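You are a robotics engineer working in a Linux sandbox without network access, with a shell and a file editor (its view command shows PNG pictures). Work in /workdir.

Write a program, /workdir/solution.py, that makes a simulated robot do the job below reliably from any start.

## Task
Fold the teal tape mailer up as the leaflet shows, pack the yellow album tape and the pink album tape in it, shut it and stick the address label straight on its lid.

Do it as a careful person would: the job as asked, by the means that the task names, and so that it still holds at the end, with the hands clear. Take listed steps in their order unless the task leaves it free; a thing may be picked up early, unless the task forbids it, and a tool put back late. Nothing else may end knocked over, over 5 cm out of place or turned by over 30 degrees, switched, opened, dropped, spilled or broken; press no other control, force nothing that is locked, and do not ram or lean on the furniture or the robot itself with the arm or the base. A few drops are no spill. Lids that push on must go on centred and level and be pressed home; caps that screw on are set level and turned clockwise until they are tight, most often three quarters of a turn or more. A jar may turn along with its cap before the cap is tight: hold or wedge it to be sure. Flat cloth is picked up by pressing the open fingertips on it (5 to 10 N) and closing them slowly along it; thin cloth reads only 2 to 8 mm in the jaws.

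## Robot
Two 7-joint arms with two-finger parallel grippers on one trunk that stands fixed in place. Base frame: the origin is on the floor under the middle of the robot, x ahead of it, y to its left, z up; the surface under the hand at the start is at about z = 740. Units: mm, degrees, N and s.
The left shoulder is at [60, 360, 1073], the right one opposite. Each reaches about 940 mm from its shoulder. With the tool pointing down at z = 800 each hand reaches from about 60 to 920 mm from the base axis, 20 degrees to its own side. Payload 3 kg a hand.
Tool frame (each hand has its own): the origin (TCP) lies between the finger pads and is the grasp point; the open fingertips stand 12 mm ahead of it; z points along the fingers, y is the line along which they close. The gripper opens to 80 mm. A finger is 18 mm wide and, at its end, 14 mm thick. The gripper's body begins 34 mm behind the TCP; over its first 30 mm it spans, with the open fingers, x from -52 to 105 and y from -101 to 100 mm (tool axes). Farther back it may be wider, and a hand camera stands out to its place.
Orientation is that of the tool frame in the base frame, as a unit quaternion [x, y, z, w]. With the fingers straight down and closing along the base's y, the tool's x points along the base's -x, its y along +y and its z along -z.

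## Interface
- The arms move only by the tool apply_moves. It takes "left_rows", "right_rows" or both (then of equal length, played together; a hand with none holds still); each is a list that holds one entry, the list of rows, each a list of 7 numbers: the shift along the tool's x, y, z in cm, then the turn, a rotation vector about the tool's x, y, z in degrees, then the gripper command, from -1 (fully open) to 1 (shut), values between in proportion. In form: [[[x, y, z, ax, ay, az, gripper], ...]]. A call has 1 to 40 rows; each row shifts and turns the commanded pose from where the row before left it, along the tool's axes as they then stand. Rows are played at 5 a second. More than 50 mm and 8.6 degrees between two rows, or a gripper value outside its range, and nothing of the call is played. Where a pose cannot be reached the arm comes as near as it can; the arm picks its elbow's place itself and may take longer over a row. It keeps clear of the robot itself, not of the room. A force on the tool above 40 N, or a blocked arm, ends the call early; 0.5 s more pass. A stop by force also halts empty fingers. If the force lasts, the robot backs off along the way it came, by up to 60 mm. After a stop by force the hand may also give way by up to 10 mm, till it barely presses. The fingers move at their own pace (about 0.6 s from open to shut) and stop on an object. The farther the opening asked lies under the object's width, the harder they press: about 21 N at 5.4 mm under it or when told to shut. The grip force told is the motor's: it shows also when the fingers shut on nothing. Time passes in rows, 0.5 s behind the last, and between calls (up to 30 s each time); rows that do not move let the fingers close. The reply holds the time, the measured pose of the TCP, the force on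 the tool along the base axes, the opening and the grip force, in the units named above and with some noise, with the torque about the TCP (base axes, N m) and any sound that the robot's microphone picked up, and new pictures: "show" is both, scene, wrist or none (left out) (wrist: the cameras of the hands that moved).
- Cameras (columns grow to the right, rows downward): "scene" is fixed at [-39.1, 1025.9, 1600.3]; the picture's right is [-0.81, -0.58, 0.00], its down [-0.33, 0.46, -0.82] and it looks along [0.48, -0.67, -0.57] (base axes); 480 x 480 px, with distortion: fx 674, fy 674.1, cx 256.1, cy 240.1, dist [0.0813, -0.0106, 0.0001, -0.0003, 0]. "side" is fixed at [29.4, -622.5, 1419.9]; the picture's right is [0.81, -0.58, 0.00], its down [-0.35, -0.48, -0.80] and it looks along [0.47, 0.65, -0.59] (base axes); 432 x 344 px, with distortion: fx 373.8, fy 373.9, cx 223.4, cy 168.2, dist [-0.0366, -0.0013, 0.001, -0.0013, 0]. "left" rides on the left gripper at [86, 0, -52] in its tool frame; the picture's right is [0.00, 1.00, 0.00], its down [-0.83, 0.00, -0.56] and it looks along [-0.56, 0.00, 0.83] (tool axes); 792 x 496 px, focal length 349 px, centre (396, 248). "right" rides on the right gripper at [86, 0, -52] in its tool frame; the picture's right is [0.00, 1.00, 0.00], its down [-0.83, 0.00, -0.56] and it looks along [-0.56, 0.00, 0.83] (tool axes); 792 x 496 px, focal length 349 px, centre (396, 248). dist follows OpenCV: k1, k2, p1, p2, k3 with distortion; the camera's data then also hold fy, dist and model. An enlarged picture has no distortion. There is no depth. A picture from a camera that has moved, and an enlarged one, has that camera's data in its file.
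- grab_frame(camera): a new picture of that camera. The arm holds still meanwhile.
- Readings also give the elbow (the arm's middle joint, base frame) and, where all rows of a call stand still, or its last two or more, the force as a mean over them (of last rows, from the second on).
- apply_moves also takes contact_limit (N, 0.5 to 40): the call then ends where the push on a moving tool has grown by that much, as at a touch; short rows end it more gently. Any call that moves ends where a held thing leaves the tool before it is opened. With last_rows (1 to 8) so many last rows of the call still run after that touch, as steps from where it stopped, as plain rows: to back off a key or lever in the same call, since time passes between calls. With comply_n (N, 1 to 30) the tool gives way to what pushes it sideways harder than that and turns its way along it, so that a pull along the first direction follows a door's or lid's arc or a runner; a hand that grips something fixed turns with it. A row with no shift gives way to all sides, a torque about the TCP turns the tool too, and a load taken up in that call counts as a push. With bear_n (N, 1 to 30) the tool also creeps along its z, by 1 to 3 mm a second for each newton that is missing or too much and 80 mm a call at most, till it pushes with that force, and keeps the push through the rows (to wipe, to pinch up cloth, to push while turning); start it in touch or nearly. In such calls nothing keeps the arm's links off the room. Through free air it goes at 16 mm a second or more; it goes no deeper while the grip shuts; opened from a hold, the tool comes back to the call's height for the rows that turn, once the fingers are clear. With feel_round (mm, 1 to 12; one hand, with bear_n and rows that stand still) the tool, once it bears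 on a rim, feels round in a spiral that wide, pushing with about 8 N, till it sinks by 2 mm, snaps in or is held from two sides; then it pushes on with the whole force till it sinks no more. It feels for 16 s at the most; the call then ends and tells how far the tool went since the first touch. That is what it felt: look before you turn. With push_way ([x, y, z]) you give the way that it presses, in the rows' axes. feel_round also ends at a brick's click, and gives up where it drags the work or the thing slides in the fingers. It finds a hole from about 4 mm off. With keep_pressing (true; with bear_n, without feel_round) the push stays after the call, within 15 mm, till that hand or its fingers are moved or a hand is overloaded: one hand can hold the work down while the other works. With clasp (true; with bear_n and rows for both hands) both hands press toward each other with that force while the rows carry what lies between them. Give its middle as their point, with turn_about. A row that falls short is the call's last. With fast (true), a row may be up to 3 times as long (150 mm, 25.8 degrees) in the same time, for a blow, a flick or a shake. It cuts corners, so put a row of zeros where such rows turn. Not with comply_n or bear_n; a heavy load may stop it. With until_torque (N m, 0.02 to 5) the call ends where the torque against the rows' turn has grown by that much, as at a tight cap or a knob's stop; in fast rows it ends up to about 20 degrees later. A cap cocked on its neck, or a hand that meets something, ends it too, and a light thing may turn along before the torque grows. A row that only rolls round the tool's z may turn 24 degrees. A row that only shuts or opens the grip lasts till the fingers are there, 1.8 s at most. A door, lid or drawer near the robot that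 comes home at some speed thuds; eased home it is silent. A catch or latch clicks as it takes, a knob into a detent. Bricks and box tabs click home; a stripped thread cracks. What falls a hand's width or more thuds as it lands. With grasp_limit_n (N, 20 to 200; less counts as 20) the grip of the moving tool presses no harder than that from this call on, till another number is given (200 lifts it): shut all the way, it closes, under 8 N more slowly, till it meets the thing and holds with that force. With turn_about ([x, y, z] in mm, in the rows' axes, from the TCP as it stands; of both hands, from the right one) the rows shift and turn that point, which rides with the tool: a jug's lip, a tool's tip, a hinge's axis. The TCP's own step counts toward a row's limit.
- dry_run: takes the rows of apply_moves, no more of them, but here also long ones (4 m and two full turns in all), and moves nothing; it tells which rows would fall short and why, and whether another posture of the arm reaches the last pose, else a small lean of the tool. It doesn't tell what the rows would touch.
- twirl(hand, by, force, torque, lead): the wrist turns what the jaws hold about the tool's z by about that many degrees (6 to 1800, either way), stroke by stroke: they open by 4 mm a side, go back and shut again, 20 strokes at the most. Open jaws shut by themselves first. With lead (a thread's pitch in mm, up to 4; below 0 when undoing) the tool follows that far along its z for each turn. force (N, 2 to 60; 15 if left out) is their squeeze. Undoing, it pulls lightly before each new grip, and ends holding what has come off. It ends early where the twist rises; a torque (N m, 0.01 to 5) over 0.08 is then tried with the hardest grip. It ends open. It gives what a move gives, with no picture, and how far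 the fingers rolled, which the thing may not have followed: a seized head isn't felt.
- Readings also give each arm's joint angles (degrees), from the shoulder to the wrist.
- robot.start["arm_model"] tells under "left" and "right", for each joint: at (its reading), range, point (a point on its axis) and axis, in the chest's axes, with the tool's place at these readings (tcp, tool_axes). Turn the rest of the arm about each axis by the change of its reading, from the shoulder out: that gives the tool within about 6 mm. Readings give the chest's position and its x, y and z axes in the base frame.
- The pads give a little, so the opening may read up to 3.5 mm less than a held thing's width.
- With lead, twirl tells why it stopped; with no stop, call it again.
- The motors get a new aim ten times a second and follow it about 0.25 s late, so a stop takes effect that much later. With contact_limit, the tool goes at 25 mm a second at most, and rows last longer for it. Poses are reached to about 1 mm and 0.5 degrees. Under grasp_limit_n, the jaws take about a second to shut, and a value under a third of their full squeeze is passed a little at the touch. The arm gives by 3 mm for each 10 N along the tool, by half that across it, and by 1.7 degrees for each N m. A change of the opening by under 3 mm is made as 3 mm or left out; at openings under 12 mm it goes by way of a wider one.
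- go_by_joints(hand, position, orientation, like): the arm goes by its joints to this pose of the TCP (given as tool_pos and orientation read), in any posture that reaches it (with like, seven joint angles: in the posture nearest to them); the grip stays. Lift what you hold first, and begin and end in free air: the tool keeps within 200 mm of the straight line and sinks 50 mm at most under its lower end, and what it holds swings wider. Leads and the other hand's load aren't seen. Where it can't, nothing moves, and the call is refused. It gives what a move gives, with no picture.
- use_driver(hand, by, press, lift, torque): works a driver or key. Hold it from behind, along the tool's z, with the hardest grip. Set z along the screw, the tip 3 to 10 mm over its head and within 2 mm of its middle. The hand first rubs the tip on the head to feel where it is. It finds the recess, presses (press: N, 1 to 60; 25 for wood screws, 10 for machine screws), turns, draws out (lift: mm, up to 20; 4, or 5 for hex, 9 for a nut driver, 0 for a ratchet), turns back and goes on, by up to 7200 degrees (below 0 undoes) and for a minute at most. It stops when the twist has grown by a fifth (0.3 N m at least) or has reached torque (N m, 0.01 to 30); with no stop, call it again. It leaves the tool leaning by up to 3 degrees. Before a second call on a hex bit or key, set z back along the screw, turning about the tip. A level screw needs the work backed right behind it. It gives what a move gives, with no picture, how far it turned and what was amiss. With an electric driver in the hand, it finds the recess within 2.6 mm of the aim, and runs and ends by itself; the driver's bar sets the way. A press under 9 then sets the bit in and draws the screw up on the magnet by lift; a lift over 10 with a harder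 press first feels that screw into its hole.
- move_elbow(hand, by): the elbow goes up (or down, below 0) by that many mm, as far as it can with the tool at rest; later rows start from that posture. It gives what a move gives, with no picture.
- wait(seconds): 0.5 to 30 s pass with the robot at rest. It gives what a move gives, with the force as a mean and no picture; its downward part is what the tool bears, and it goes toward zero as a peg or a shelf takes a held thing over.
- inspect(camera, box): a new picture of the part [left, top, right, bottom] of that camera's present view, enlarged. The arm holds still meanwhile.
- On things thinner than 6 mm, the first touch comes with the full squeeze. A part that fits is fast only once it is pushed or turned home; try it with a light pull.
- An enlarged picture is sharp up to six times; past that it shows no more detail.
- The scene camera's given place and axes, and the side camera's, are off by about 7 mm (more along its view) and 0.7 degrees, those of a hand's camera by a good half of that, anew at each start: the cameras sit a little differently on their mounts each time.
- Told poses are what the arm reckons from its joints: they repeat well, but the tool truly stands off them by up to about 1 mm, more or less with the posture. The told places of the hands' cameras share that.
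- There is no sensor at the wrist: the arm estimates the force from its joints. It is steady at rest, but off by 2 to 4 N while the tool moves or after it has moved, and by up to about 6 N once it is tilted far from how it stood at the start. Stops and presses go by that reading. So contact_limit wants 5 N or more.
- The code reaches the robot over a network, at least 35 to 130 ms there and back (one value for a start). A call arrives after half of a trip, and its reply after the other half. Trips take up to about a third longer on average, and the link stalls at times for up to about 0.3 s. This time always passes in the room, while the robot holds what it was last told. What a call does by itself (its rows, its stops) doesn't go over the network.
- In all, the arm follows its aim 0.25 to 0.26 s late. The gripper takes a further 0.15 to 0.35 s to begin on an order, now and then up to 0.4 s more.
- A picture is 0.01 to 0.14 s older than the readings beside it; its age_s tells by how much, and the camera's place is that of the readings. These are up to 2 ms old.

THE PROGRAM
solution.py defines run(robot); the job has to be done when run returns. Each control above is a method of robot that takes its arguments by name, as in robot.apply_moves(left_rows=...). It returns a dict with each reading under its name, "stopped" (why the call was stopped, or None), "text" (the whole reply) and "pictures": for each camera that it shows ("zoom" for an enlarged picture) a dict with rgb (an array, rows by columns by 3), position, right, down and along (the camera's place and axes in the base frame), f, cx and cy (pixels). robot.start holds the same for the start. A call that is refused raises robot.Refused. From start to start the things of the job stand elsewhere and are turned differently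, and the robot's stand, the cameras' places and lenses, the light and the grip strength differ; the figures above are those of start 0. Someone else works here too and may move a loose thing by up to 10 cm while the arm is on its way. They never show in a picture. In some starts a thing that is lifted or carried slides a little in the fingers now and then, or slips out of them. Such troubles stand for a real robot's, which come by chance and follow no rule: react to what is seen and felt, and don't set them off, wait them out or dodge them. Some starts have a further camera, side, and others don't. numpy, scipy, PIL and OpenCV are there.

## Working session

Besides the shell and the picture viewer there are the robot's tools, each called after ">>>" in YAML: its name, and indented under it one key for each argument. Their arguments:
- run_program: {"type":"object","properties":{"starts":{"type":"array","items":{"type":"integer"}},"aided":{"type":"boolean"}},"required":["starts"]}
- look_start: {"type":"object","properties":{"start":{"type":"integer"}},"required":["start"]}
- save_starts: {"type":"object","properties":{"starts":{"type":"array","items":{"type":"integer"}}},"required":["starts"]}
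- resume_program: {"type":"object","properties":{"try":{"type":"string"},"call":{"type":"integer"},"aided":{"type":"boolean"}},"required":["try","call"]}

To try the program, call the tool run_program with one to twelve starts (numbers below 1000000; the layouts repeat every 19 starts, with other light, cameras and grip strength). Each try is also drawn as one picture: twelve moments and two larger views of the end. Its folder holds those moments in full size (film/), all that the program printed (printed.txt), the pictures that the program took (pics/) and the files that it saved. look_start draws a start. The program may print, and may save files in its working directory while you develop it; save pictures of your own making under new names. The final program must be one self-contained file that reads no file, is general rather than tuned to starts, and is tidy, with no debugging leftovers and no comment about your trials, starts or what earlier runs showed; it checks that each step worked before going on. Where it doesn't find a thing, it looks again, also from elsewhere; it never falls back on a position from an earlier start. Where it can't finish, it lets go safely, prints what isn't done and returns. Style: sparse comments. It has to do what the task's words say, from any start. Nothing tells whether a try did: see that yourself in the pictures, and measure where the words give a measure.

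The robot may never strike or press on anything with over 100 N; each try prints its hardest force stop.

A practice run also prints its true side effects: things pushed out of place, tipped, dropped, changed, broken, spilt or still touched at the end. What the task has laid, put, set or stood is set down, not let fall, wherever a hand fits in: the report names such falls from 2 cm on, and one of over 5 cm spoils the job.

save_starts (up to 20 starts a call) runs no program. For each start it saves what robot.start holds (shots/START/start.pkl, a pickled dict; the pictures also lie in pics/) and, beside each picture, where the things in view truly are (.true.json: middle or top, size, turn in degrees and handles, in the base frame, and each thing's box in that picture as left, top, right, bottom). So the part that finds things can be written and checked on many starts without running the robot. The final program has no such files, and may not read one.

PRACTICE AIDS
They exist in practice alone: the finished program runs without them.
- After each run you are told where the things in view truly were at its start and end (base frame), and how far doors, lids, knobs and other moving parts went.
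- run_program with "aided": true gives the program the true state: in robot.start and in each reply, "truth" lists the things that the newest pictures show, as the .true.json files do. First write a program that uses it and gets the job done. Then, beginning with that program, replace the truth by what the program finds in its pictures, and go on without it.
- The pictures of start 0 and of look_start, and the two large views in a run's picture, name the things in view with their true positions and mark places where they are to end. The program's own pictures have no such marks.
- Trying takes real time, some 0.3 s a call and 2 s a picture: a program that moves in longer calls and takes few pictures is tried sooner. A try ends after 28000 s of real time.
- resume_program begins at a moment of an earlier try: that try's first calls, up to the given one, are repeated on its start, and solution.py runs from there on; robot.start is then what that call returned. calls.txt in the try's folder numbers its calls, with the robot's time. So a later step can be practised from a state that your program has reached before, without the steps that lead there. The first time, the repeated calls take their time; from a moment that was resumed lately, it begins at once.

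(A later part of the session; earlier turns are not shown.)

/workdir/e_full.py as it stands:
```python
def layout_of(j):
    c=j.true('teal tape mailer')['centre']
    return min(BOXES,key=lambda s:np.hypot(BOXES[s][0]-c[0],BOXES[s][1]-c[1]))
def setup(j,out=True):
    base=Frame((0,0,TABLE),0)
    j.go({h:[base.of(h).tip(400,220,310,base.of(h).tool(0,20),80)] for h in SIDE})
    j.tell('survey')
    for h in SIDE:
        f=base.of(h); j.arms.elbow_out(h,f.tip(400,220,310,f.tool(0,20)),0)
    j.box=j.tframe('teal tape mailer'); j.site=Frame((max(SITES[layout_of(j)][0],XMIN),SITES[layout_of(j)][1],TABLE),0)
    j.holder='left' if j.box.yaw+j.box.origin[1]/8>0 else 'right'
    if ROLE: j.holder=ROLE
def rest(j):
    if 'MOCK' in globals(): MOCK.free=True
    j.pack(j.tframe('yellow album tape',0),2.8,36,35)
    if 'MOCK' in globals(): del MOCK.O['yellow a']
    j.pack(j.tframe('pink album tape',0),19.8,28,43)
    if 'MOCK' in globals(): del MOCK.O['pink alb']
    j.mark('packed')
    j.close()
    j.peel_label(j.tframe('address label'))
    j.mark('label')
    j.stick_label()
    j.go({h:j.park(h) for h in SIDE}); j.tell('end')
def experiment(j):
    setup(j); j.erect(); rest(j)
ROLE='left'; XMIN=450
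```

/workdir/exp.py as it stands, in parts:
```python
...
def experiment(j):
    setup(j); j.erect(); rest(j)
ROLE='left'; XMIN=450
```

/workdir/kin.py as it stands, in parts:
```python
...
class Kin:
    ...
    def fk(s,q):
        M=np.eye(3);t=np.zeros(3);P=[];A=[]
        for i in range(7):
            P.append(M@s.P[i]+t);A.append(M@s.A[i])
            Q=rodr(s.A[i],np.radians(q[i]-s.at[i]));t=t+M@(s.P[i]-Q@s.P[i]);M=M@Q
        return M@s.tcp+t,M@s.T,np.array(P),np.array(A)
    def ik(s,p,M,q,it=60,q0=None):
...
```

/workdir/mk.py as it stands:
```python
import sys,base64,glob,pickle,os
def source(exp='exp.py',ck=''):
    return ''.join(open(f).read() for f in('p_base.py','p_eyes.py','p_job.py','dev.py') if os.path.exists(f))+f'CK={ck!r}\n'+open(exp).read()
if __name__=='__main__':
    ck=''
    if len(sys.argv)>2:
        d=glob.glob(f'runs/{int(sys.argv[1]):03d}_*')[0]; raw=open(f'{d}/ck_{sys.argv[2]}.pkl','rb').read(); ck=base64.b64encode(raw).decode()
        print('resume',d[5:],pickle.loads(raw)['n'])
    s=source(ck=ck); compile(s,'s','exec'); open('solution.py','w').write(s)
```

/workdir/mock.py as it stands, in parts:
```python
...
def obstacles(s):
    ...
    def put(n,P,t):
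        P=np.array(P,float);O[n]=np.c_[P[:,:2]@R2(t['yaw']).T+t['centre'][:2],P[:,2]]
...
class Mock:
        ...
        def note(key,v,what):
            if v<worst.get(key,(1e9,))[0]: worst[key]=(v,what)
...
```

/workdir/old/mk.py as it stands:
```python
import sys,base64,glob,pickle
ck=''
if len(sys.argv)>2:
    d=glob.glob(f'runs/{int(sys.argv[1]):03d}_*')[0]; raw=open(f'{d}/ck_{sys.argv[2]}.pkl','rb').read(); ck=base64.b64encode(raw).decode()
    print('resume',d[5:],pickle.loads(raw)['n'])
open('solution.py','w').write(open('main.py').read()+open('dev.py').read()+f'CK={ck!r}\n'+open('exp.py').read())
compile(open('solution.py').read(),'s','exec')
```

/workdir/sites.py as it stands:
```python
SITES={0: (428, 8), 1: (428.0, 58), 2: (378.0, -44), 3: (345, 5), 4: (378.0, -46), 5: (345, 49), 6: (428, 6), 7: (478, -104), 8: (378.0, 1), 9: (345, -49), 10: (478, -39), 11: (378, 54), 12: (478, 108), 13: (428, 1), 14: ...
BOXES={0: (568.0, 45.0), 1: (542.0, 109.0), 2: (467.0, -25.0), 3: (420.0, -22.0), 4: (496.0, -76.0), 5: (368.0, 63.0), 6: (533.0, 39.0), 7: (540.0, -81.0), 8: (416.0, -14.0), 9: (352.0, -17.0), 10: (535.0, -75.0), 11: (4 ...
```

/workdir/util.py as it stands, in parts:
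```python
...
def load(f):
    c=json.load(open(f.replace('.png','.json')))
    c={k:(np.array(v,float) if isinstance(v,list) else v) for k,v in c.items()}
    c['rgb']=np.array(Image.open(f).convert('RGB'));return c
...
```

```bash
cd /workdir && for r in 048 049 050 053; do echo == $r; cut -c1-170 runs/${r}_*/printed.txt | tail -22; done; ls old; 
```

```text
== 048
r90 #84 t158 R(0.5,-103.0,86.8) F(2,-5,-2) w35.1 box(2,-1,3) y-1 t1 fw=92 lbe=79 rbe=90 rfe=90 riw=12 row=90 rwt=23
z80 #85 t160 R(0.6,-93.7,78.0) F(0,-1,2) w36.1 box(2,-1,3) y-1 t1 fw=92 lbe=80 rbe=90 rfe=90 riw=11 row=90 rwt=50
z72 #86 t161 R(0.6,-91.7,72.4) F(-0,-1,1) w36.1 box(3,-1,3) y-1 t1 fw=92 lbe=80 rbe=90 rfe=90 riw=11 row=89 rwt=68
z66 #87 t162 R(0.3,-91.1,67.0) F(0,-2,4) w35.8 box(3,-1,2) y-1 t1 fw=92 lbe=80 rbe=90 rfe=90 riw=14 row=89 rwt=76
z61 #88 t163 R(-0.1,-91.0,65.6) F(-2,-3,14) w35.7 box(3,-1,2) y-1 t1 fw=92 lbe=80 rbe=90 rfe=90 riw=16 row=89 rwt=76
z57 #89 t163 R(-0.3,-90.6,65.1) F(-5,-6,23) w35.0 box(3,-1,2) y-1 t0 fw=92 lbe=80 rbe=90 rfe=90 riw=16 row=89 rwt=77
w #90 t167 R(0.0,-90.5,65.1) F(-5,-5,23) w35.1 box(3,-1,2) y-1 t0 fw=92 lbe=80 rbe=90 rfe=90 riw=16 row=89 rwt=77
lean4 #91 t168 L(-54.6,69.7,23.9) F(4,-1,-0) w2.9 R(-0.6,-90.0,65.0) F(-6,-5,22) w35.1 box(2,0,1) y0 t0 fw=92 lbe=79 rbe=89 rfe=90 riw=16 row=89 rwt=77
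lean1 #92 t168 L(-55.7,69.6,23.9) F(4,-3,-1) w2.9 R(-0.6,-89.6,65.0) F(-5,-4,22) w35.4 box(1,0,1) y1 t0 fw=92 lbe=76 rbe=89 rfe=90 riw=16 row=89 rwt=77
== 049
lean3 #102 t180 L(-54.3,69.4,24.1) F(5,-4,-1) w2.9 R(-0.1,-84.3,19.9) F(-6,-1,18) w10.1 box(3,0,2) y1 t0 bw=91 fw=91 lbe=74 rbe=90 rfe=90 riw=109 row=90 rwt=70
    [('right outer wall', 89.9), ('right inner wall', 109.0), ('right wall top', 69.5), ('front wall', 91.4), ('back wall', 91.0)]
lean0 #103 t181 L(-55.5,70.1,24.5) F(4,-3,-0) w2.9 R(-0.3,-84.0,20.1) F(-6,-0,18) w9.2 box(3,1,2) y1 t0 bw=91 fw=89 lbe=74 rbe=90 rfe=90 riw=110 row=90 rwt=70
    [('right outer wall', 90.0), ('right inner wall', 110.2), ('right wall top', 69.9), ('front wall', 88.9), ('back wall', 90.9)]
lean-2 #104 t182 L(-56.6,69.8,24.8) F(3,-0,-1) w2.9 R(-0.1,-84.1,20.0) F(-5,-1,18) w9.2 box(3,1,2) y1 t0 bw=91 fw=87 lbe=74 rbe=90 rfe=90 riw=109 row=90 rwt=71
    [('right outer wall', 90.0), ('right inner wall', 109.2), ('right wall top', 70.9), ('front wall', 86.7), ('back wall', 90.9)]
lean-4 #105 t183 L(-57.1,69.8,24.3) F(2,1,1) w2.9 R(-0.0,-84.1,19.9) F(-4,-1,18) w9.2 box(3,1,2) y1 t0 bw=91 fw=85 lbe=74 rbe=90 rfe=90 riw=108 row=90 rwt=72
    [('right outer wall', 90.0), ('right inner wall', 108.3), ('right wall top', 71.8), ('front wall', 85.0), ('back wall', 90.9)]
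z10 #106 t184 L(-57.1,69.8,24.3) F(2,2,1) w2.9 R(-0.1,-84.1,19.8) F(-4,-3,27) w9.4 box(3,1,2) y1 t0 bw=91 fw=85 lbe=74 rbe=90 rfe=90 riw=107 row=90 rwt=73
    [('right outer wall', 90.0), ('right inner wall', 107.3), ('right wall top', 72.9), ('front wall', 84.9), ('back wall', 90.8)]
up #107 t188 R(0.3,-85.3,88.5) F(1,-2,-1) w40.3 box(1,0,2) y0 t1 fw=85 lbe=74 rbe=90 rfe=90 riw=106 row=90 rwt=73
== 050
lean0 #108 t190 R(0.3,-85.1,88.8) F(1,-1,-1) w40.3 box(1,0,2) y0 t0 fw=89 lbe=74 rbe=90 rfe=90 riw=106 row=90 rwt=73
    [('right wall top', 72.9), ('right inner wall', 106.1), ('right outer wall', 89.8), ('front wall', 89.2)] []
z18 #110 t193 R(-0.2,-83.9,19.8) F(0,-3,2) w30.2 box(1,0,2) y0 t0 bw=83 fw=89 lbe=74 rbe=90 rfe=90 riw=106 row=90 rwt=73
    [('right inner wall', 106.1), ('right outer wall', 90.2), ('right wall top', 73.0), ('front wall', 89.3), ('back wall', 82.9)] []
z14 #111 t194 R(-0.0,-83.4,18.9) F(-2,-3,11) w30.2 box(1,0,2) y0 t0 bw=83 fw=89 lbe=74 rbe=90 rfe=90 riw=100 row=90 rwt=79
    [('right inner wall', 100.2), ('right outer wall', 90.4), ('right wall top', 79.0), ('front wall', 89.3), ('back wall', 83.2)] []
z11 #112 t195 R(0.1,-83.0,18.4) F(-2,-4,19) w30.2 box(1,0,2) y0 t0 bw=84 fw=89 lbe=74 rbe=90 rfe=90 riw=98 row=90 rwt=83 heard: click, click
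    [('right inner wall', 97.5), ('right outer wall', 90.4), ('right wall top', 82.8), ('front wall', 89.3), ('back wall', 83.5)] ['heard: click, click']
z8 #113 t197 R(0.3,-82.6,17.8) F(-3,-5,24) w30.2 box(1,0,2) y0 t0 bw=84 fw=89 lbe=74 rbe=90 rfe=90 riw=92 row=90 rwt=88
    [('right inner wall', 91.9), ('right outer wall', 90.4), ('right wall top', 88.5), ('front wall', 89.3), ('back wall', 84.0)] []
sq #114 t199 R(0.4,-84.3,17.6) F(-4,-9,26) w9.5 box(1,0,2) y0 t0 bw=87 fw=89 lbe=74 rbe=90 rfe=90 riw=90 row=90 rwt=91
    [('right outer wall', 90.4), ('right inner wall', 89.9), ('right wall top', 90.6), ('front wall', 89.3), ('back wall', 87.3)] []
up #115 t203 R(-0.5,-84.4,90.2) F(-0,-0,-1) w40.5 box(0,0,2) y0 t0 fw=90 lbe=74 rbe=90 rfe=90 riw=90 row=90 rwt=89
    [('right wall top', 89.3), ('right inner wall', 90.0), ('right outer wall', 89.5), ('front wall', 89.5)] []
[ck first #115]
== 053
sq #146 t257 L(0.4,80.1,23.4) F(0,2,5) w18.1 R(-57.8,-54.8,41.5) F(1,0,4) w2.9 box(0,0,2) y0 t0 bw=88 fw=89 lbe=90 lfe=90 llw=-6 low=90 lwt=78
wait #147 t260 L(0.6,82.5,23.2) F(1,1,6) w13.7 R(-57.9,-55.0,41.3) F(1,-0,4) w2.9 box(0,0,2) y0 t0 bw=88 fw=89 lbe=90 lfe=90 llw=-6 low=90 lwt=71
o3 #148 t260 L(0.5,83.6,23.1) F(1,2,1) w9.4 R(-58.1,-55.8,41.4) F(1,-4,4) w2.9 box(-1,-1,1) y0 t0 bw=87 fw=89 lbe=90 lfe=90 llw=-6 low=90 lwt=70
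o6 #149 t261 L(0.4,83.2,23.1) F(-0,-0,4) w10.2 R(-58.1,-55.7,41.4) F(1,-2,4) w2.9 box(-1,-1,1) y0 t0 bw=87 fw=89 lbe=90 lfe=90 llw=-6 low=90 lwt=69
o9 #150 t262 L(-0.0,83.3,23.1) F(2,-2,6) w11.2 R(-58.1,-55.2,41.4) F(2,-1,4) w2.9 box(-1,0,1) y1 t0 bw=87 fw=89 lbe=90 lfe=90 llw=-6 low=90 lwt=69
o12 #151 t263 L(0.1,83.3,23.1) F(1,-5,5) w12.2 R(-58.0,-54.8,41.4) F(3,1,4) w2.9 box(-1,0,1) y1 t0 bw=87 fw=89 lbe=90 lfe=90 llw=-6 low=90 lwt=68
o0 #152 t266 L(0.2,84.9,22.0) F(1,0,2) w9.4 R(-57.9,-54.9,41.4) F(2,0,4) w2.9 box(-1,0,2) y1 t0 bw=89 fw=89 lbe=90 lfe=90 llw=-6 low=90 lwt=81 heard: click, click
[ck sheared #152]
press #153 t269 L(0.4,84.5,21.0) F(-5,3,22) w9.4 box(-1,0,1) y0 t0 bw=89 fw=89 lbe=90 lfe=90 llw=-6 low=90 lwt=81
home #154 t272 L(0.6,83.3,17.6) F(-6,3,27) w20.4 box(-1,0,1) y0 t0 bw=89 fw=89 lbe=90 lfe=90 llw=-6 low=90 lwt=90
up #155 t274 L(-0.8,84.6,88.1) F(-1,-0,1) w20.4 box(-1,0,2) y0 t0 fw=89 lbe=90 lfe=90 llw=-6 low=90 lwt=89
[ck second #155]
an22.pkl
an22.py
an22b.py
an22c.py
dev.py
e1.py
exp_page.py
exp_s1.py
geo.py
lib0.py
main.py
mk.py
mock.py
s1.py
s2.py
s3.py
s4.py
s5.py
s6.py
s7.py
s8.py
t1.py
t2.py
t3.py
t4.py
t5.py
t6.py
t7.py
t8.py
```

```bash
cd /workdir
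sed -i "s|d=glob.glob(f'runs/{int(sys.argv\[1\]):03d}_\*')\[0\]|a=sys.argv[1].split(':'); d=glob.glob(f'runs/{int(a[0]):03d}_*'+('' if len(a)<2 else 'start'+a[1]))[0]|" mk.py; cat mk.py | tail -5; ls runs/071_start37 runs/071_start37/film; tail -3 runs/071_start37/calls.txt | cut -c1-200
```

```text
    ck=''
    if len(sys.argv)>2:
        a=sys.argv[1].split(':'); d=glob.glob(f'runs/{int(a[0]):03d}_*'+('' if len(a)<2 else 'start'+a[1]))[0]; raw=open(f'{d}/ck_{sys.argv[2]}.pkl','rb').read(); ck=base64.b64encode(raw).decode()
        print('resume',d[5:],pickle.loads(raw)['n'])
    s=source(ck=ck); compile(s,'s','exec'); open('solution.py','w').write(s)
runs/071_start37:
calls.txt
ck_slid.pkl
ck_turned.pkl
film
film.png
log.pkl
pics
printed.txt
solution.py
trace.txt

runs/071_start37/film:
00_0s.png
01_5s.png
02_14s.png
03_20s.png
04_28s.png
05_36s.png
06_43s.png
07_51s.png
08_59s.png
09_66s.png
10_72s.png
11_72s.png
21 66.4 s apply_moves
22 68.7 s apply_moves
23 71.6 s apply_moves
```

View /workdir/runs/071_start37/film.png

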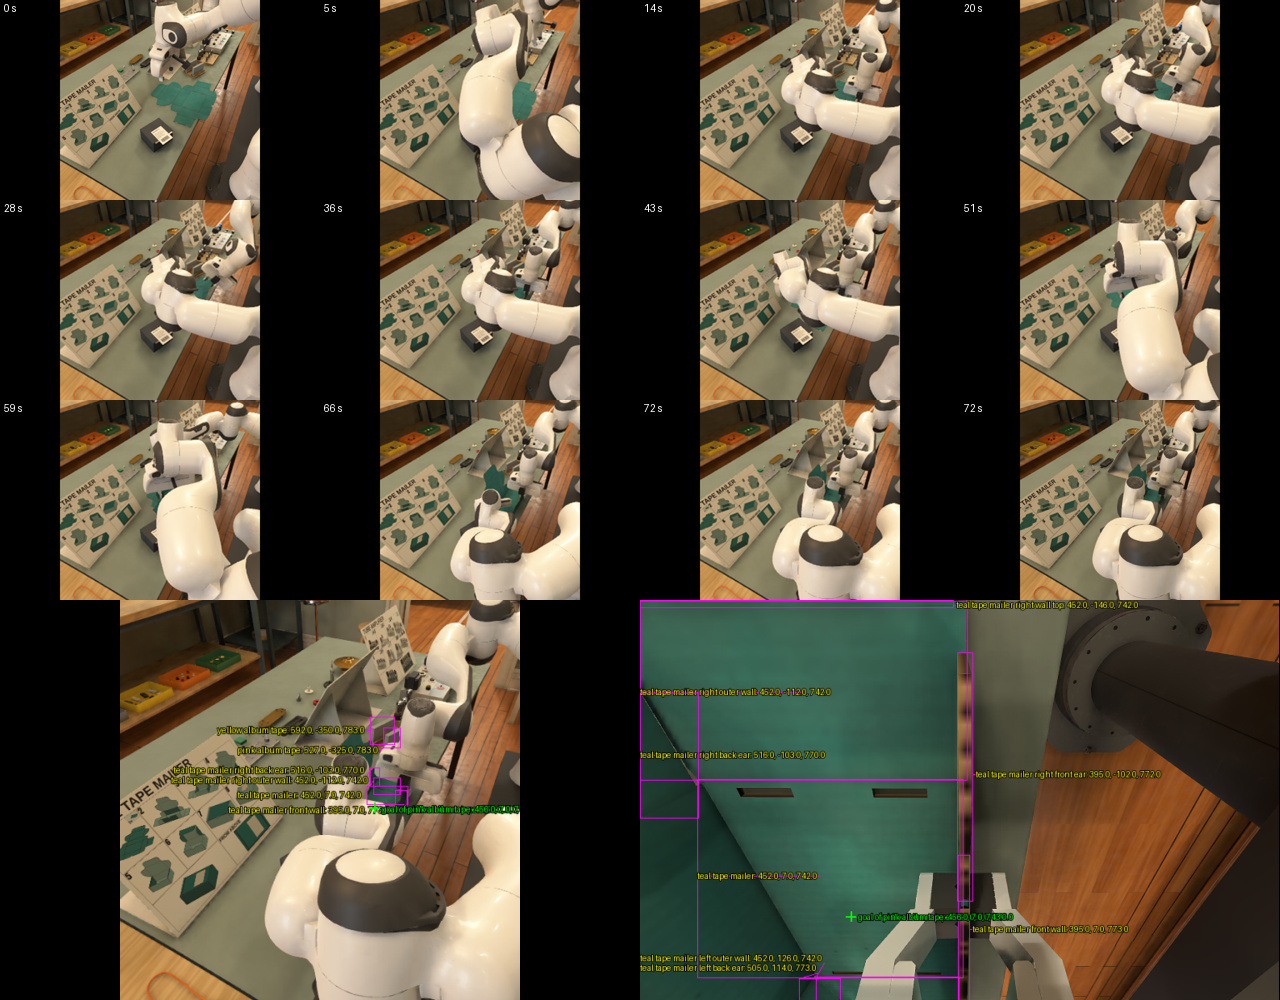

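```bash
cd /workdir && cat mock.py; cat geo.py; cat kin.py
```

```text
import pickle,sys,numpy as np
from geo import *
from lay import things,R2
from mk import source
PICK={0:(776,-370),6:(776,-370),7:(826,-470),10:(826,-420),11:(726,-320),12:(826,-270),13:(776,-370),16:(676,-320),18:(776,-370)}
MAIL={1:(786,435,-90),2:(711,331,-90),7:(797,268,-86),10:(808,342,-90),11:(726,430,-91),12:(796,485,-90),14:(696,285,-90),16:(672,430,-87),17:(715,430,-90)}
def world(s):
    T=things(s)
    if s in PICK: T['pickup leaflet']=dict(name='pickup leaflet',centre=[*PICK[s],873],yaw=90)
    if s in MAIL: T['mailer leaflet']=dict(name='mailer leaflet',centre=[*MAIL[s][:2],873],yaw=MAIL[s][2])
    return T
def obstacles(s):
    T=world(s);O={}
    def put(n,P,t):
        P=np.array(P,float);O[n]=np.c_[P[:,:2]@R2(t['yaw']).T+t['centre'][:2],P[:,2]]
    for n,t in T.items():
        if 'leaflet' in n:
            put(n[:6],[(a,b,z) for a in(-210,210) for b,z in((-96,740),(96,740),(70,1005),(96,1005))],t)
        elif n in('label feeder','tape holder') or 'album' in n:
            a,c=t['size'][:2]
            if t['tilt']==90: c=t['size'][2]
            put(n[:8],boxp((-a/2,a/2),(-c/2,c/2),t['foot_top_z']),t)
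    if 'label fe' not in O:
        t=T['address label']; put('label fe',boxp((-60,60),(-20,98),(740,815)),t)
    px,py=T['pickup leaflet']['centre'][:2]
    O['tubes']=boxp((px-320,px-155),(py-280,py-110),(740,850))
    O['stand']=boxp((-100,165),(-450,450),(600,762))
    return O,T
class Mock:
    Refused=Exception
    def __init__(s,layout,every=2):
        s.start=pickle.load(open(f'/workdir/shots/{layout}/start.pkl','rb'));s.O,s.T=obstacles(layout);s.start['truth']=list(s.T.values())
        s.K={h:Kin(h,s.start) for h in('left','right')};s.q={h:k.at.copy() for h,k in s.K.items()};s.w={h:80 for h in s.K}
        s.cmd={h:(np.array(s.start[h+'_tool_pos']),R.from_quat(s.start[h+'_orientation']).as_matrix()) for h in s.K}
        s.t=0;s.log=[];s.every=every;s.tag='';s.extra={};s.layout=layout
    def reply(s):
        r=dict(stopped=None,text='',clock=s.t,truth=s.start['truth'],pictures={})
        for h in s.K:
            p,M=s.cmd[h];r.update({h+'_tool_pos':p,h+'_orientation':R.from_matrix(M).as_quat(),h+'_width':max(s.w[h],2.8),h+'_force':[0,0,0],h+'_joint angles':s.q[h]})
        return r
    def apply_moves(s,**k):
        rows={h:k[h+'_rows'][0] for h in s.K if h+'_rows' in k};n=len(next(iter(rows.values())));worst={}
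        def note(key,v,what):
            if v<worst.get(key,(1e9,))[0]: worst[key]=(v,what)
        A={h:arm(s.K[h],s.q[h],s.w[h]) for h in s.K}
        for i in range(n):
            for h,rr in rows.items():
                p,M=s.cmd[h];r=np.array(rr[i]);s.cmd[h]=(p+M@r[:3]*10,M@R.from_rotvec(r[3:6],degrees=True).as_matrix());s.w[h]=40*(1-r[6])
                s.q[h],e=s.K[h].ik(*s.cmd[h],s.q[h],25)
                if e>2e-3: note('reach'+h[0].upper(),-e*300,'')
                m=np.minimum(s.q[h]-s.K[h].rng[:,0],s.K[h].rng[:,1]-s.q[h]);note(h[0].upper(),m.min()*3,f'j{m.argmin()+1}')
            if i%s.every==0 or i==n-1:
                for h in rows:
                    A[h]=arm(s.K[h],s.q[h],s.w[h])
                    for o,P in {**s.O,**s.extra}.items():
                        c=closest({n_:v for n_,v in A[h].items() if not(n_[0]=='f' and o in('yellow a','pink alb','label fe') and s.free)},{o:P},30)
                        if len(c)>1: note(h[0].upper()+':'+o,c[0],c[1])
                    z=min((v[:,2].min()-740,n_) for n_,v in A[h].items() if n_[0]!='f');note('table'+h[0].upper(),z[0],z[1])
                c=closest(A['left'],A['right'],40)
                if len(c)>1: note('arms',c[0],c[1]+'-'+c[2])
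        s.t+=n/5+.6;s.log.append((s.tag,worst));return s.reply()
    free=False
    def go_by_joints(s,hand,position,orientation,like):
        M=R.from_quat(orientation).as_matrix();q,e=s.K[hand].ik(np.array(position),M,like,200);s.q[hand]=q;s.cmd[hand]=(np.array(position),M);s.t+=4
        if e>2e-3: s.log.append(('',{'joints':(-e*300,hand)}))
        return s.reply()
    def move_elbow(s,hand,by): s.q[hand]=lower(s.K[hand],s.q[hand],by);s.t+=2;return s.reply()
    def wait(s,seconds): s.t+=seconds;return s.reply()
    def __getattr__(s,k): return lambda **kw:s.reply()
def go(layout,src,lim=12):
    g={};exec(src,g);m=Mock(layout);seen={}
    def tell(self,tag,*h):
        seen[tag]=seen.get(tag,0)+1; tag+="'"*(seen[tag]-1)
        m.log[:]=[(t or tag,w) for t,w in m.log]
    g['Job'].tell=tell;g['Job'].mark=lambda *a:None;g['print']=lambda *a,**k:None;g['MOCK']=m
    g['run'](m);out={}
    for t,w in m.log:
        for k,(v,what) in w.items():
            if v<lim and v<out.get((t,k),(1e9,))[0]: out[t,k]=(v,what)
    return f'{layout} t{m.t:.0f}: '+'; '.join(f'{t} {k} {what} {v:.0f}' for (t,k),(v,what) in out.items())
if __name__=='__main__':
    from multiprocessing import Pool
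    src=source(sys.argv[1])
    L=[int(a) for a in sys.argv[2:]] or range(19)
    with Pool(2) as p:
        for r in p.starmap(go,[(l,src) for l in L]): print(r)
import numpy as np,itertools
from scipy.optimize import nnls
from kin import *
def boxp(x,y,z): return np.array(list(itertools.product(x,y,z)),float)
def cyl(a,b,r,n=12):
    a,b=np.array(a,float),np.array(b,float);d=(b-a)/np.linalg.norm(b-a);e=np.cross(d,[.3,.5,.8]);e/=np.linalg.norm(e);f=np.cross(d,e)
    t=np.arange(n)*2*np.pi/n;c=r*(np.cos(t)[:,None]*e+np.sin(t)[:,None]*f);return np.r_[a+c,b+c]
def dist(A,B):
    D=(A[:,None]-B[None]).reshape(-1,3);big=1e4
    w,_=nnls(np.r_[D.T,np.full((1,len(D)),big)],np.array([0,0,0,big]));return np.linalg.norm(D.T@w/w.sum())
def hand(w):
    o={}
    for s,n in((1,'f+'),(-1,'f-')):
        o[n]=boxp((-9,9),(s*w/2,s*(w/2+14)),(12,-5.3))
        o[n+'u']=np.r_[boxp((-9,9),(s*w/2,s*(w/2+14)),(-5.3,)),boxp((-10,10),(s*w/2,s*(w/2+26.5)),(-23,-35))]
    o['body']=np.r_[boxp((-19,19),(-101,100),(-35,)),boxp((-22,22),(-103,100),(-60,-95)),boxp((-31,31),(-30,30),(-60,-100))]
    o['cam']=boxp((70,105),(-18,18),(-36,-70))
    o['blk']=boxp((-52,-20),(-23,23),(-38,-83))
    o['brk']=boxp((20,90),(-10,10),(-62,-75))
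    o['l7']=cyl((0,0,-100),(0,0,-160),44)
    return o
def place(o,p,M): return {k:p+v@M.T for k,v in o.items()}
def arm(K,q,w,sgn=None):
    sgn=sgn or (-1 if K.P[0,1]>0 else 1)
    x,M,P,A=K.fk(q);o=place(hand(w),x,M)
    y=A[5]*sgn;z=P[5]-P[3];a=A[4]*np.sign(A[4]@z)
    t=-M[:,2];c7=x+t*210
    o['l6a']=cyl(c7-t*50,c7+t*82,46);o['l6b']=cyl(P[5]-y*44,P[5]+y*56,48)
    o['l6']=np.r_[o.pop('l6a'),o.pop('l6b')]
    o['l5p']=np.r_[cyl(P[5]+y*55,P[5]+y*125,50),cyl(P[5]-a*140+y*50,P[5]-a*140+y*100,25)]
    o['l5']=cyl(P[5]-a*170,P[5]-a*330,56)
    return o
def closest(a,b,lim=120):
    best=(1e9,)
    for i,A in a.items():
        for k,B in b.items():
            gap=np.linalg.norm(np.maximum(0,np.maximum(A.min(0)-B.max(0),B.min(0)-A.max(0))))
            if gap<min(best[0],lim): best=min(best,(round(dist(A,B),1),i,k))
    return best
import numpy as np,pickle
from scipy.spatial.transform import Rotation as R
S=pickle.load(open('/workdir/shots/0/start.pkl','rb'))
def rodr(a,t):
    K=np.array([[0,-a[2],a[1]],[a[2],0,-a[0]],[-a[1],a[0],0]]);return np.eye(3)+np.sin(t)*K+(1-np.cos(t))*K@K
class Kin:
    def __init__(s,h,start=S):
        m=start['arm_model'][h];s.at=np.array(m['at']);s.rng=np.array(m['range']);c=np.array([0,0,1073.])
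        s.P=np.array(m['point'])+c;s.A=np.array(m['axis']);s.A/=np.linalg.norm(s.A,axis=1)[:,None]
        s.tcp=np.array(m['tcp'])+c;s.T=R.from_matrix(np.array(m['tool_axes']).T).as_matrix()
    def fk(s,q):
        M=np.eye(3);t=np.zeros(3);P=[];A=[]
        for i in range(7):
            P.append(M@s.P[i]+t);A.append(M@s.A[i])
            Q=rodr(s.A[i],np.radians(q[i]-s.at[i]));t=t+M@(s.P[i]-Q@s.P[i]);M=M@Q
        return M@s.tcp+t,M@s.T,np.array(P),np.array(A)
    def ik(s,p,M,q,it=60,q0=None):
        q=np.array(q,float)
        for _ in range(it):
            x,N,P,A=s.fk(q);e=np.r_[(p-x)/300,R.from_matrix(M@N.T).as_rotvec()]
            if np.linalg.norm(e)<1e-4:break
            J=np.r_[np.cross(A,x-P).T/300,A.T]
            m=np.minimum(q-s.rng[:,0],s.rng[:,1]-q);w=np.clip(m/25,0.02,1)
            Jw=J*w;d=w*(Jw.T@np.linalg.solve(Jw@Jw.T+1e-4*np.eye(6),e))
            d*=min(1,0.3/np.abs(d).max());q=np.clip(q+np.degrees(d),s.rng[:,0],s.rng[:,1])
        return q,np.linalg.norm(e)
    def track(s,p,M,q,n=12):
        x,N,_,_=s.fk(q);rv=R.from_matrix(M@N.T).as_rotvec()
        for k in range(1,n+1): q,e=s.ik(x+(p-x)*k/n,R.from_rotvec(rv*k/n).as_matrix()@N,q,25)
        return q,e
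def lower(K,q,by):
    p,M,P,A=K.fk(q);z0=P[3][2];q=np.array(q,float)
    for _ in range(400):
        x,N,P,A=K.fk(q)
        if (P[3][2]-z0)*np.sign(by)>=abs(by): break
        J=np.r_[np.cross(A,x-P).T/300,A.T];n=np.linalg.svd(J)[2][-1]
        g=np.cross(A[:3],P[3]-P[:3])@n[:3] if False else sum(n[i]*np.cross(A[i],P[3]-P[i]) for i in range(3))
        s=np.sign(g[2]*by) if abs(g[2])>40 or by>0 else np.sign(g[1]*K.P[0,1])
        r,e=K.ik(p,M,q+s*n*1.5,20)
        if e>1e-3: break
        q=r
    return q
```

```bash
cd /workdir && cat > /tmp/ns.py <<'E'
import sys;sys.path.insert(0,'/workdir')
from kin import *
L=pickle.load(open('/workdir/runs/071_start32/log.pkl','rb'));st=pickle.load(open('/workdir/shots/13/start.pkl','rb'))
np.set_printoptions(precision=0,suppress=True,linewidth=150)
for h in('left','right'):
    K=Kin(h,st);prev=None;print(h)
    for i,(k,kw,o) in enumerate(L):
        q=np.array(o[h+'_joint angles'])
        if k=='apply_moves' and h+'_rows' in kw and prev is not None:
            p,M,_,_=K.fk(prev);qq=prev.copy()
            for r in np.array(kw[h+'_rows'][0]):
                p,M=p+M@r[:3]*10,M@R.from_rotvec(r[3:6],degrees=True).as_matrix();qq,e=K.ik(p,M,qq,25)
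            if abs(qq-q).max()>4 or i%8==0: print(i+1,q,'err',qq-q)
        prev=q
E
python3 /tmp/ns.py
```

```text
left
17 [-88.  73. 114. 143. -61.  90.  14.] err [ 2.  3.  1. -0. -2.  4.  2.]
21 [ -62.   83.   63.  134. -109.   28.   22.] err [-3.  6.  2.  0. -1.  5. -3.]
25 [-64.  80.  78. 143. -88.  55.  76.] err [ 0.  0.  0.  0. -0.  0. -0.]
41 [ -56.   80.   66.  146. -116.   47.    5.] err [-0.  0. -0. -0.  0. -0. -0.]
right
9 [ -41.   64.   86.  153. -114.   80.   30.] err [ 0. -0. -0. -0.  0. -0.  0.]
33 [-54.  80.  70. 140. -97.  50.  85.] err [ 0. -0. -0. -0. -0. -0.  0.]
36 [-76.  26.  88. 161. -93.  28.  87.] err [ -3.  36.  -1.   1. -10.  33.  -6.]
37 [ -49.   40.   69.  140. -107.   20.   94.] err [ 4. -6. -4. -1. -0. -6.  4.]
41 [-36.  31.  77. 125. -38.  54.  63.] err [ 2. -4. -2.  0.  5. -2. -3.]
43 [-80.  37.  91. 151. -47.  38.  51.] err [-0. -5.  1.  1.  6. -3. -4.]
49 [-26.  41.  54. 135. -62.  34.  78.] err [-0.  0.  0. -0.  0.  0. -0.]
```

```bash
cd /workdir && python3 - <<'E'
s=open('mock.py').read()
i=s.index("    return f'{layout} t{m.t")
s=s[:i]+'''    return layout,m.t,out
if __name__=='__main__':
    from multiprocessing import Pool
    import os
    src=source(sys.argv[1])
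    L=[int(a) for a in sys.argv[2:]] or range(19);A={};lim=float(os.environ.get('LIM',8));only=os.environ.get('ONLY','').split()
    with Pool(2) as p:
        for l,t,out in p.starmap(go,[(l,src,lim) for l in L]):
            for (tag,k),(v,what) in out.items():
                if not only or tag.strip("'") in only: A.setdefault(tag,{}).setdefault((k,what),[]).append(f'{l}:{v:.0f}' if v else str(l))
    for tag,d in A.items():
        print((tag+' | '+'; '.join(f"{k.replace(' ','')} {w} [{' '.join(v) if len(v)<9 else str(len(v))+'x '+v[0]}]" for (k,w),v in d.items()))[:330])
'''
open('mock.py','w').write(s)
E
cat > /tmp/l.py <<'E'
import sys;sys.path.insert(0,'/workdir')
from mock import *
exec(open('/workdir/sites.py').read())
for s in range(19):
    O,T=obstacles(s);b=T['teal tape mailer'];f=O['label fe'];h=np.r_[tuple(v for k,v in O.items() if k in('tape hol','yellow a','pink alb'))];p=O['pickup'];m=O.get('mailer')
    print(s,'box',b['centre'][:2],b['yaw']+90,'xe',T['pickup leaflet']['centre'][0]-420,'feed x%.0f..%.0f y>%.0f'%(f[:,0].min(),f[:,0].max(),f[:,1].min()),'hold x%.0f..%.0f y<%.0f'%(h[:,0].min(),h[:,0].max(),h[:,1].max()),'pick y<%.0f'%p[:,1].max(),'mail x>%.0f y>%.0f'%(m[:,0].min(),m[:,1].min()) if m is not None else '',SITES[s])
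E
python3 /tmp/l.py
```

```text
0 box [568.0, 45.0] -1.0 xe 356 feed x444..572 y>320 hold x405..579 y<-288 pick y<-160 mail x>663 y>177 (428, 8)
1 box [542.0, 109.0] -12.0 xe 356.0 feed x527..671 y>335 hold x445..617 y<-229 pick y<-110 mail x>690 y>225 (428.0, 58)
2 box [467.0, -25.0] -10.0 xe 306.0 feed x415..577 y>268 hold x418..562 y<-343 pick y<-210 mail x>615 y>121 (378.0, -44)
3 box [420.0, -22.0] -1.0 xe 256.0 feed x323..489 y>282 hold x360..502 y<-252 pick y<-160 mail x>550 y>169 (345, 5)
4 box [496.0, -76.0] 5.0 xe 306.0 feed x392..516 y>218 hold x391..527 y<-310 pick y<-210 mail x>603 y>119 (378.0, -46)
5 box [368.0, 63.0] -1.0 xe 256.0 feed x319..465 y>284 hold x331..499 y<-212 pick y<-110 mail x>537 y>225 (345, 49)
6 box [533.0, 39.0] -29.0 xe 356 feed x458..582 y>280 hold x502..658 y<-229 pick y<-160 mail x>693 y>155 (428, 6)
7 box [540.0, -81.0] 1.0 xe 406 feed x463..607 y>199 hold x511..657 y<-348 pick y<-260 mail x>687 y>52 (478, -104)
8 box [416.0, -14.0] 16.0 xe 306.0 feed x371..495 y>328 hold x388..558 y<-283 pick y<-160 mail x>581 y>161 (378.0, 1)
9 box [352.0, -17.0] -11.0 xe 256.0 feed x375..493 y>213 hold x398..522 y<-309 pick y<-210 mail x>518 y>112 (345, -49)
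10 box [535.0, -75.0] 17.0 xe 406 feed x496..660 y>251 hold x531..665 y<-318 pick y<-210 mail x>712 y>132 (478, -39)
11 box [433.0, 53.0] 0.0 xe 306 feed x448..602 y>341 hold x433..605 y<-207 pick y<-110 mail x>626 y>218 (378, 54)
12 box [551.0, 123.0] -10.0 xe 406 feed x516..650 y>391 hold x525..683 y<-159 pick y<-60 mail x>700 y>275 (478, 108)
13 box [436.0, 10.0] -1.0 xe 356 feed x435..563 y>280 hold x492..644 y<-306 pick y<-160 mail x>638 y>162 (428, 1)
14 box [408.0, -47.0] -26.0 xe 256.0 feed x373..513 y>168 hold x293..406 y<-444 pick y<-260 mail x>600 y>75 (345, -92)
15 box [386.0, -57.0] -7.0 xe 206.0 feed x234..387 y>218 hold x322..462 y<-400 pick y<-260 mail x>492 y>61 (345, -100)
16 box [447.0, 59.0] 8.0 xe 256 feed x318..442 y>345 hold x348..449 y<-201 pick y<-110 mail x>565 y>215 (345, 53)
17 box [496.0, 36.0] 8.0 xe 306.0 feed x402..532 y>330 hold x386..550 y<-206 pick y<-110 mail x>619 y>220 (378.0, 55)
18 box [437.0, -33.0] 2.0 xe 356 feed x420..574 y>251 hold x480..640 y<-259 pick y<-160 mail x>684 y>180 (428, 10)
```

```bash
cd /workdir && sed -i "s/XMIN=450/XMIN=430/" e_full.py && sed -i 's/^    setup(j); j.erect(); rest(j)/    setup(j); j.erect()/' e_full.py && cat sites.py e_full.py > exp.py && time LIM=6 python3 mock.py exp.py
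```

```text
l100' | L j4 [1:5]; L:labelfe body [5:5]; reachL  [7:-377 10:-400]; L j2 [7 10]; tableL body [7:-64 10:-61]; arms l7-body [7]; arms l6-body [10]; L:mailer body [10]
T138 | R:pickup cam [11x 2:2]; arms f--l6 [7]; arms f--l7 [10]
tray | R j6 [2 5 6 9 11 13]; reachR  [2:-108 5:-138 6:-123 9:-107 11:-140 13:-122 14:-97 15:-96]; reachL  [7:-401 10:-449]; L j4 [7]; arms f+-body [7]; L j2 [10]; tableL body [10:-43]; R j5 [14 15]
turned | R:pickup cam [3 5 9 14:3 15 16]; arms f+u-l5p [7 10]
be' | R:pickup body [3:5 5:5 9:5 14:5 15 16:5]; arms l5p-blk [7:5]; R:pinkalb l5p [16:4]
be140' | R:pinkalb body [3:4]; R:yellowa body [7:1 16]; arms l5p-body [7 10:2]; R:pickup blk [15:6]
be140 | L:labelfe body [4 5 9 14 18]; reachL  [7:-761 10:-355]; L j2 [7 10]; L:stand f+ [7]; tableL body [7:-50 10:-54]; L:mailer body [7]; L:mailer l6 [10]
be1' | R:pinkalb l5p [5:2 16:4]; R:pickup body [15]
fe' | L:labelfe body [5]; reachL  [7:-356 10:-376]; L j2 [7 10]; tableL blk [7:-32 10:-30]
hold | reachL  [7:-17]
slid | reachL  [7:-218]; L j4 [7]; arms l5p-l6 [7]
lid | reachL  [7:-162 10:-10]; L j4 [7]; L:mailer body [15]
off | reachL  [7:-365 10:-395]; L j4 [7 10]; arms f--l6 [7]; arms f--l7 [10]; L:mailer l6 [15]
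be | reachL  [7:-743 10:-827]; L j4 [7 10]; arms f--l6 [7 10]; tableL body [10:-55]; L:mailer body [10 15]
be1 | reachL  [7:-741 10:-321]; L j4 [7]; arms body-l5p [7]; L j2 [10]; L:mailer body [10 15]; tableL body [10:-45]
bef | reachL  [7:-290 10:-308]; L j2 [7 10]; tableL blk [7:-30 10:-30]
take | reachL  [7:-326 10:-347]; L j2 [7 10]; tableL body [7:-65 10:-65]; arms body-body [7]; L:mailer body [10:3]
handed | reachL  [7:-293 10:-326]; L j2 [7 10]; tableL body [7:-53 10:-59]; arms body-body [7]; arms l5p-body [10]
bef' | arms body-f+ [7]; arms l5p-body [10]
fe | arms l5p-body [7]
fef | arms l5p-body [7 10]
tilt | reachL  [7:-288 10:-319]; L j2 [7 10]; tableL body [7:-60 10:-62]; arms l5p-body [7]
flat | reachL  [7:-290 10:-322]; L j2 [7 10]; tableL body [7:-59 10:-61]; R j6 [9 14 15]; reachR  [9:-64 14:-52 15:-50]
u97 | reachL  [7:-288 10:-320]; L j2 [7 10]; tableL body [7:-49 10:-58]; arms l6-f+ [7]; reachR  [9:-302 14:-292 15:-290]; R j6 [9 14 15]; R:pickup f+ [9 14 15]; arms l5p-f+ [10]
lean7 | reachL  [7:-280 10:-311]; L j2 [7 10]; tableL body [7:-56 10:-61]; arms l5p-f+ [7 10]
square | arms l5p-f+ [7 10]; reachR  [9:-298 14:-286 15:-284]; R j6 [9 14 15]; R:pickup body [9 14 15]
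v77 | arms l5p-body [7:4]; reachR  [9:-72 14:-62 15:-60]; R j6 [9 14 15]
v63 | arms l5p-body [7:0]; reachR  [9:-70 14:-60 15:-59]; R j6 [9 14 15]
v52 | arms l5p-body [7:5]; reachR  [9:-69 14:-58 15:-56]; R j6 [9 14 15]
v57 | arms body-body [7:5]; reachR  [9:-83 14:-67 15:-64]; R j6 [9 14 15]
sq | reachL  [7:-266 10:-295]; L j2 [7 10]; tableL body [7:-56 10:-61]; arms l5p-l7 [7]; reachR  [9:-81 14:-65 15:-62]; R j6 [9 14 15]
press | arms body-body [7]; reachR  [9:-77 14:-61 15:-58]; R j6 [9 14 15]
home | arms body-body [7]; reachR  [9:-72 14:-56 15:-53]; R j6 [9 14 15]
rolled | arms body-body [7]; reachR  [9:-112 14:-97 15:-94]; R j6 [9 14 15]
take' | arms l5p-body [7]; reachR  [9:-88 14:-73 15:-70]; R j6 [9 14 15]
handed' | reachL  [7:-354 10:-372]; L j2 [7 10]; tableL body [7:-64 10:-65]; R j5 [9 14 15]
fef' | reachL  [7:-288 10:-307]; L j2 [7 10]; tableL blk [7:-31 10:-30]
tilt' | reachL  [7:-372 10:-400]; L j2 [7 10]; tableL body [7:-62 10:-55]; arms l5p-body [7 10]; R j5 [9 14 15]; R:pickup l6 [9 14 15]; reachR  [9:-107 14:-112 15:-114]
flat' | reachL  [7:-415 10:-436]; L j2 [7 10]; tableL body [7:-43]; reachR  [9:-70 14:-75 15:-76]; R j5 [9 14 15]; R:pickup l6 [9 14 15]; L:mailer body [10]; tableL blk [10:-38]
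r90' | reachL  [7:-334 10:-350]; L j2 [7 10]; tableL body [7:-40]; R j5 [9:1 14:1 15:1]; L:mailer l7 [10]; tableL blk [10:-37]
v77' | reachL  [7:-284 10:-306]; L j2 [7 10]; tableL body [7:-43]; tableL blk [10:-37]
v63' | reachL  [7:-277 10:-296]; L j2 [7 10]; tableL body [7:-41]; tableL blk [10:-38]
v52'' | reachL  [7:-258 10:-283]; L j2 [7 10]; tableL body [7:-45 10:-41]
v47' | reachL  [7:-239 10:-263]; L j2 [7 10]; tableL body [7:-48 10:-49]; arms l5p-body [7 10:5]
v52''' | reachL  [7:-215 10:-243]; L j2 [7 10]; tableL body [7:-52 10:-50]; arms l5p-body [7 10]
v57' | reachL  [7:-208 10:-237]; L j2 [7 10]; tableL body [7:-53 10:-54]; arms l5p-body [7 10]
sq' | reachL  [7:-207 10:-236]; L j2 [7 10]; tableL body [7:-54 10:-53]; arms l5p-body [7 10]; R j5 [9:1 14:1 15:1]
press' | reachL  [7:-205 10:-235]; L j2 [7 10]; tableL body [7:-54 10:-53]; arms l5p-body [7 10]
home' | reachL  [7:-200 10:-230]; L j2 [7 10]; tableL body [7:-52 10:-52]; arms l5p-body [7 10]
rolled' | reachL  [7:-258 10:-280]; L j2 [7 10]; tableL body [7:-59 10:-54]; arms l5p-body [7 10]
r90 | reachR  [9:-73 14:-66 15:-65]; R j6 [9 14 15]; R:pickup l6 [15:1]
v47 | reachR  [9:-75 14:-61 15:-58]; R j6 [9 14 15]
v52' | reachR  [9:-78 14:-63 15:-61]; R j6 [9 14 15]
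l100 | R j7 [14:0]; R:pinkalb body [16:3]
real	0m35.006s
user	1m6.818s
sys	0m0.239s
```

```bash
cd /workdir && python3 - <<'E'
s=open('mock.py').read()
s=s.replace("""                s.q[h],e=s.K[h].ik(*s.cmd[h],s.q[h],25)
                if e>2e-3: note('reach'+h[0].upper(),-e*300,'')
""","""                K=s.K[h];q,e=K.ik(*s.cmd[h],s.q[h],25)
                if e>2e-3:
                    note('reach'+h[0].upper(),-e*300,'');q2,e2=K.ik(*s.cmd[h],np.r_[-50,70,72,135,-85,55,s.q[h][6]],80)
                    if e2<e: q=q2
                else: q=relieve(K,q,*s.cmd[h])
                s.q[h]=q
                d=np.linalg.norm(s.cmd[h][0]-210*s.cmd[h][1][:,2]-K.P[0]*[1,1,0]-[0,0,1073]);note('near'+h[0].upper(),d-270,'')
""")
s=s.replace("class Mock:","""def relieve(K,q,p,M):
    def margin(q): return np.minimum(np.minimum(q-K.rng[:,0],K.rng[:,1]-q),12).sum()
    for _ in range(4):
        if margin(q)>83.9: break
        x,N,P,A=K.fk(q);n=np.linalg.svd(np.r_[np.cross(A,x-P).T/300,A.T])[2][-1]
        c=max((q+2.5*n,q-2.5*n),key=margin)
        if margin(c)<margin(q)+.5: break
        r,e=K.ik(p,M,c,10)
        if e>1e-3: break
        q=r
    return q
class Mock:""")
s=s.replace("source(sys.argv[1])","source(sys.argv[1])+os.environ.get('SET','')")
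s=s.replace("""            put(n[:6],[(a,b,z) for a in(-210,210) for b,z in((-96,740),(96,740),(70,1005),(96,1005))],t)""","""            k=-1 if n[0]=='p' else 1
            put(n[:6],[(a,k*b,z) for a in(-210,210) for b,z in((-96,740),(-90,740),(70,1005),(76,1005))],t)
            put(n[:4]+'sup',[(a,k*b,z) for a in(-162,162) for b,z in((-96,740),(96,740),(50,960))],t)""")
open('mock.py','w').write(s)
E
cat > /tmp/l.py <<'E'
import sys;sys.path.insert(0,'/workdir')
from mock import *
O,T=obstacles(0);print(O['pickup'].round(),O['mailer'].round(), T['pickup leaflet'],T['mailer leaflet'])
E
python3 /tmp/l.py; git -C /workdir status 2>/dev/null | head -2
```

```text
[[ 680. -580.  740.]
 [ 686. -580.  740.]
 [ 846. -580. 1005.]
 [ 852. -580. 1005.]
 [ 680. -160.  740.]
 [ 686. -160.  740.]
 [ 846. -160. 1005.]
 [ 852. -160. 1005.]] [[ 663.  597.  740.]
 [ 669.  597.  740.]
 [ 829.  602. 1005.]
 [ 835.  603. 1005.]
 [ 677.  177.  740.]
 [ 683.  177.  740.]
 [ 843.  183. 1005.]
 [ 849.  183. 1005.]] {'name': 'pickup leaflet', 'centre': [776, -370, 873], 'yaw': 90} {'name': 'mailer leaflet', 'centre': [766.0, 390.0, 873.0], 'size': [420.0, 193.0, 265.0], 'yaw': -88.0, 'tilt': 0, 'foot_top_z': [740.0, 1005.0], 'box': [386, 179, 792, 496]}
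```

```bash
cd /workdir && sed -i "s/k=-1 if n\[0\]=='p' else 1/k=1/; s/(70,1005),(76,1005))\],t)/(70,1005),(96,1005))],t)/" mock.py && LIM=4 python3 mock.py exp.py | cut -c1-260
```

```text
tilt' | nearL  [1:-5 5:-2 11:-4 16:-3 17:-4]; R:pickup l6 [15]
l100' | nearL  [1:-18 5:-14 11:-17 16:-16 17:-17]; L j7 [10]
tilt | nearR  [2:1 4:-0 9:-2 14:-16 15:-18]
l100 | nearR  [2:-12 4:-13 9:-14 14:-30 15:-32]; R:pinkalb body [16:3]
tray | R j6 [2:4 6:2 13:2]; reachR  [2:-11 6:-17 13:-16]
be140' | R:pinkalb body [3:4]; R:yellowa body [7:1 16]
be140 | L:labelfe body [4 5 9 14 18]; arms l5p-l6 [10]
be1' | R:pinkalb l5p [5:2]; R:picksup body [15:3]
fe' | L:labelfe body [5]
hold | reachL  [7:-17]
slid | reachL  [7:-17]
lid | reachL  [7:-38 10:-9]; L:mailer body [15]
off | reachL  [7:-41 10:-16]; L:mailer l6 [15]
T138 | R:pickup l6 [8:3 17:4]; R:pickup cam [15]
flat | reachR  [9:-24 14:-12 15:-10]; nearR  [14:1 15:1]
bef | arms l5p-l6 [10:4]
take | arms l5p-l6 [10:1]
handed | arms l5p-l6 [10:1]
u97 | arms l5p-cam [10:0]
lean7 | arms l5p-cam [10]
turned | R:pickup cam [15]
be | L:mailer body [15]; L:mailsup body [15]
be1 | L:mailer body [15]
be' | R:picksup body [15]; R:pinkalb l5p [16:4]
flat' | R:pickup l6 [15:1]
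```

```bash
cd /workdir && python3 - <<'E'
import cv2
a=cv2.imread('shots/15/pics/000_scene.png');b=cv2.imread('runs/071_start37/film/00_0s.png');print(a.shape,b.shape)
import glob;print(glob.glob('shots/15/pics/*png'),glob.glob('shots/9/pics/*png'))
c=cv2.imread('shots/9/pics/000_scene.png')
cv2.imwrite('v/t.png',cv2.resize(cv2.hconcat([a,c]),None,fx=1.3,fy=1.3))
E
```

```text
(480, 480, 3) (400, 640, 3)
['shots/15/pics/000_scene.png', 'shots/15/pics/000_left.png', 'shots/15/pics/000_right.png', 'shots/15/pics/000_side.png'] ['shots/9/pics/000_scene.png', 'shots/9/pics/000_left.png', 'shots/9/pics/000_right.png', 'shots/9/pics/000_side.png']
```

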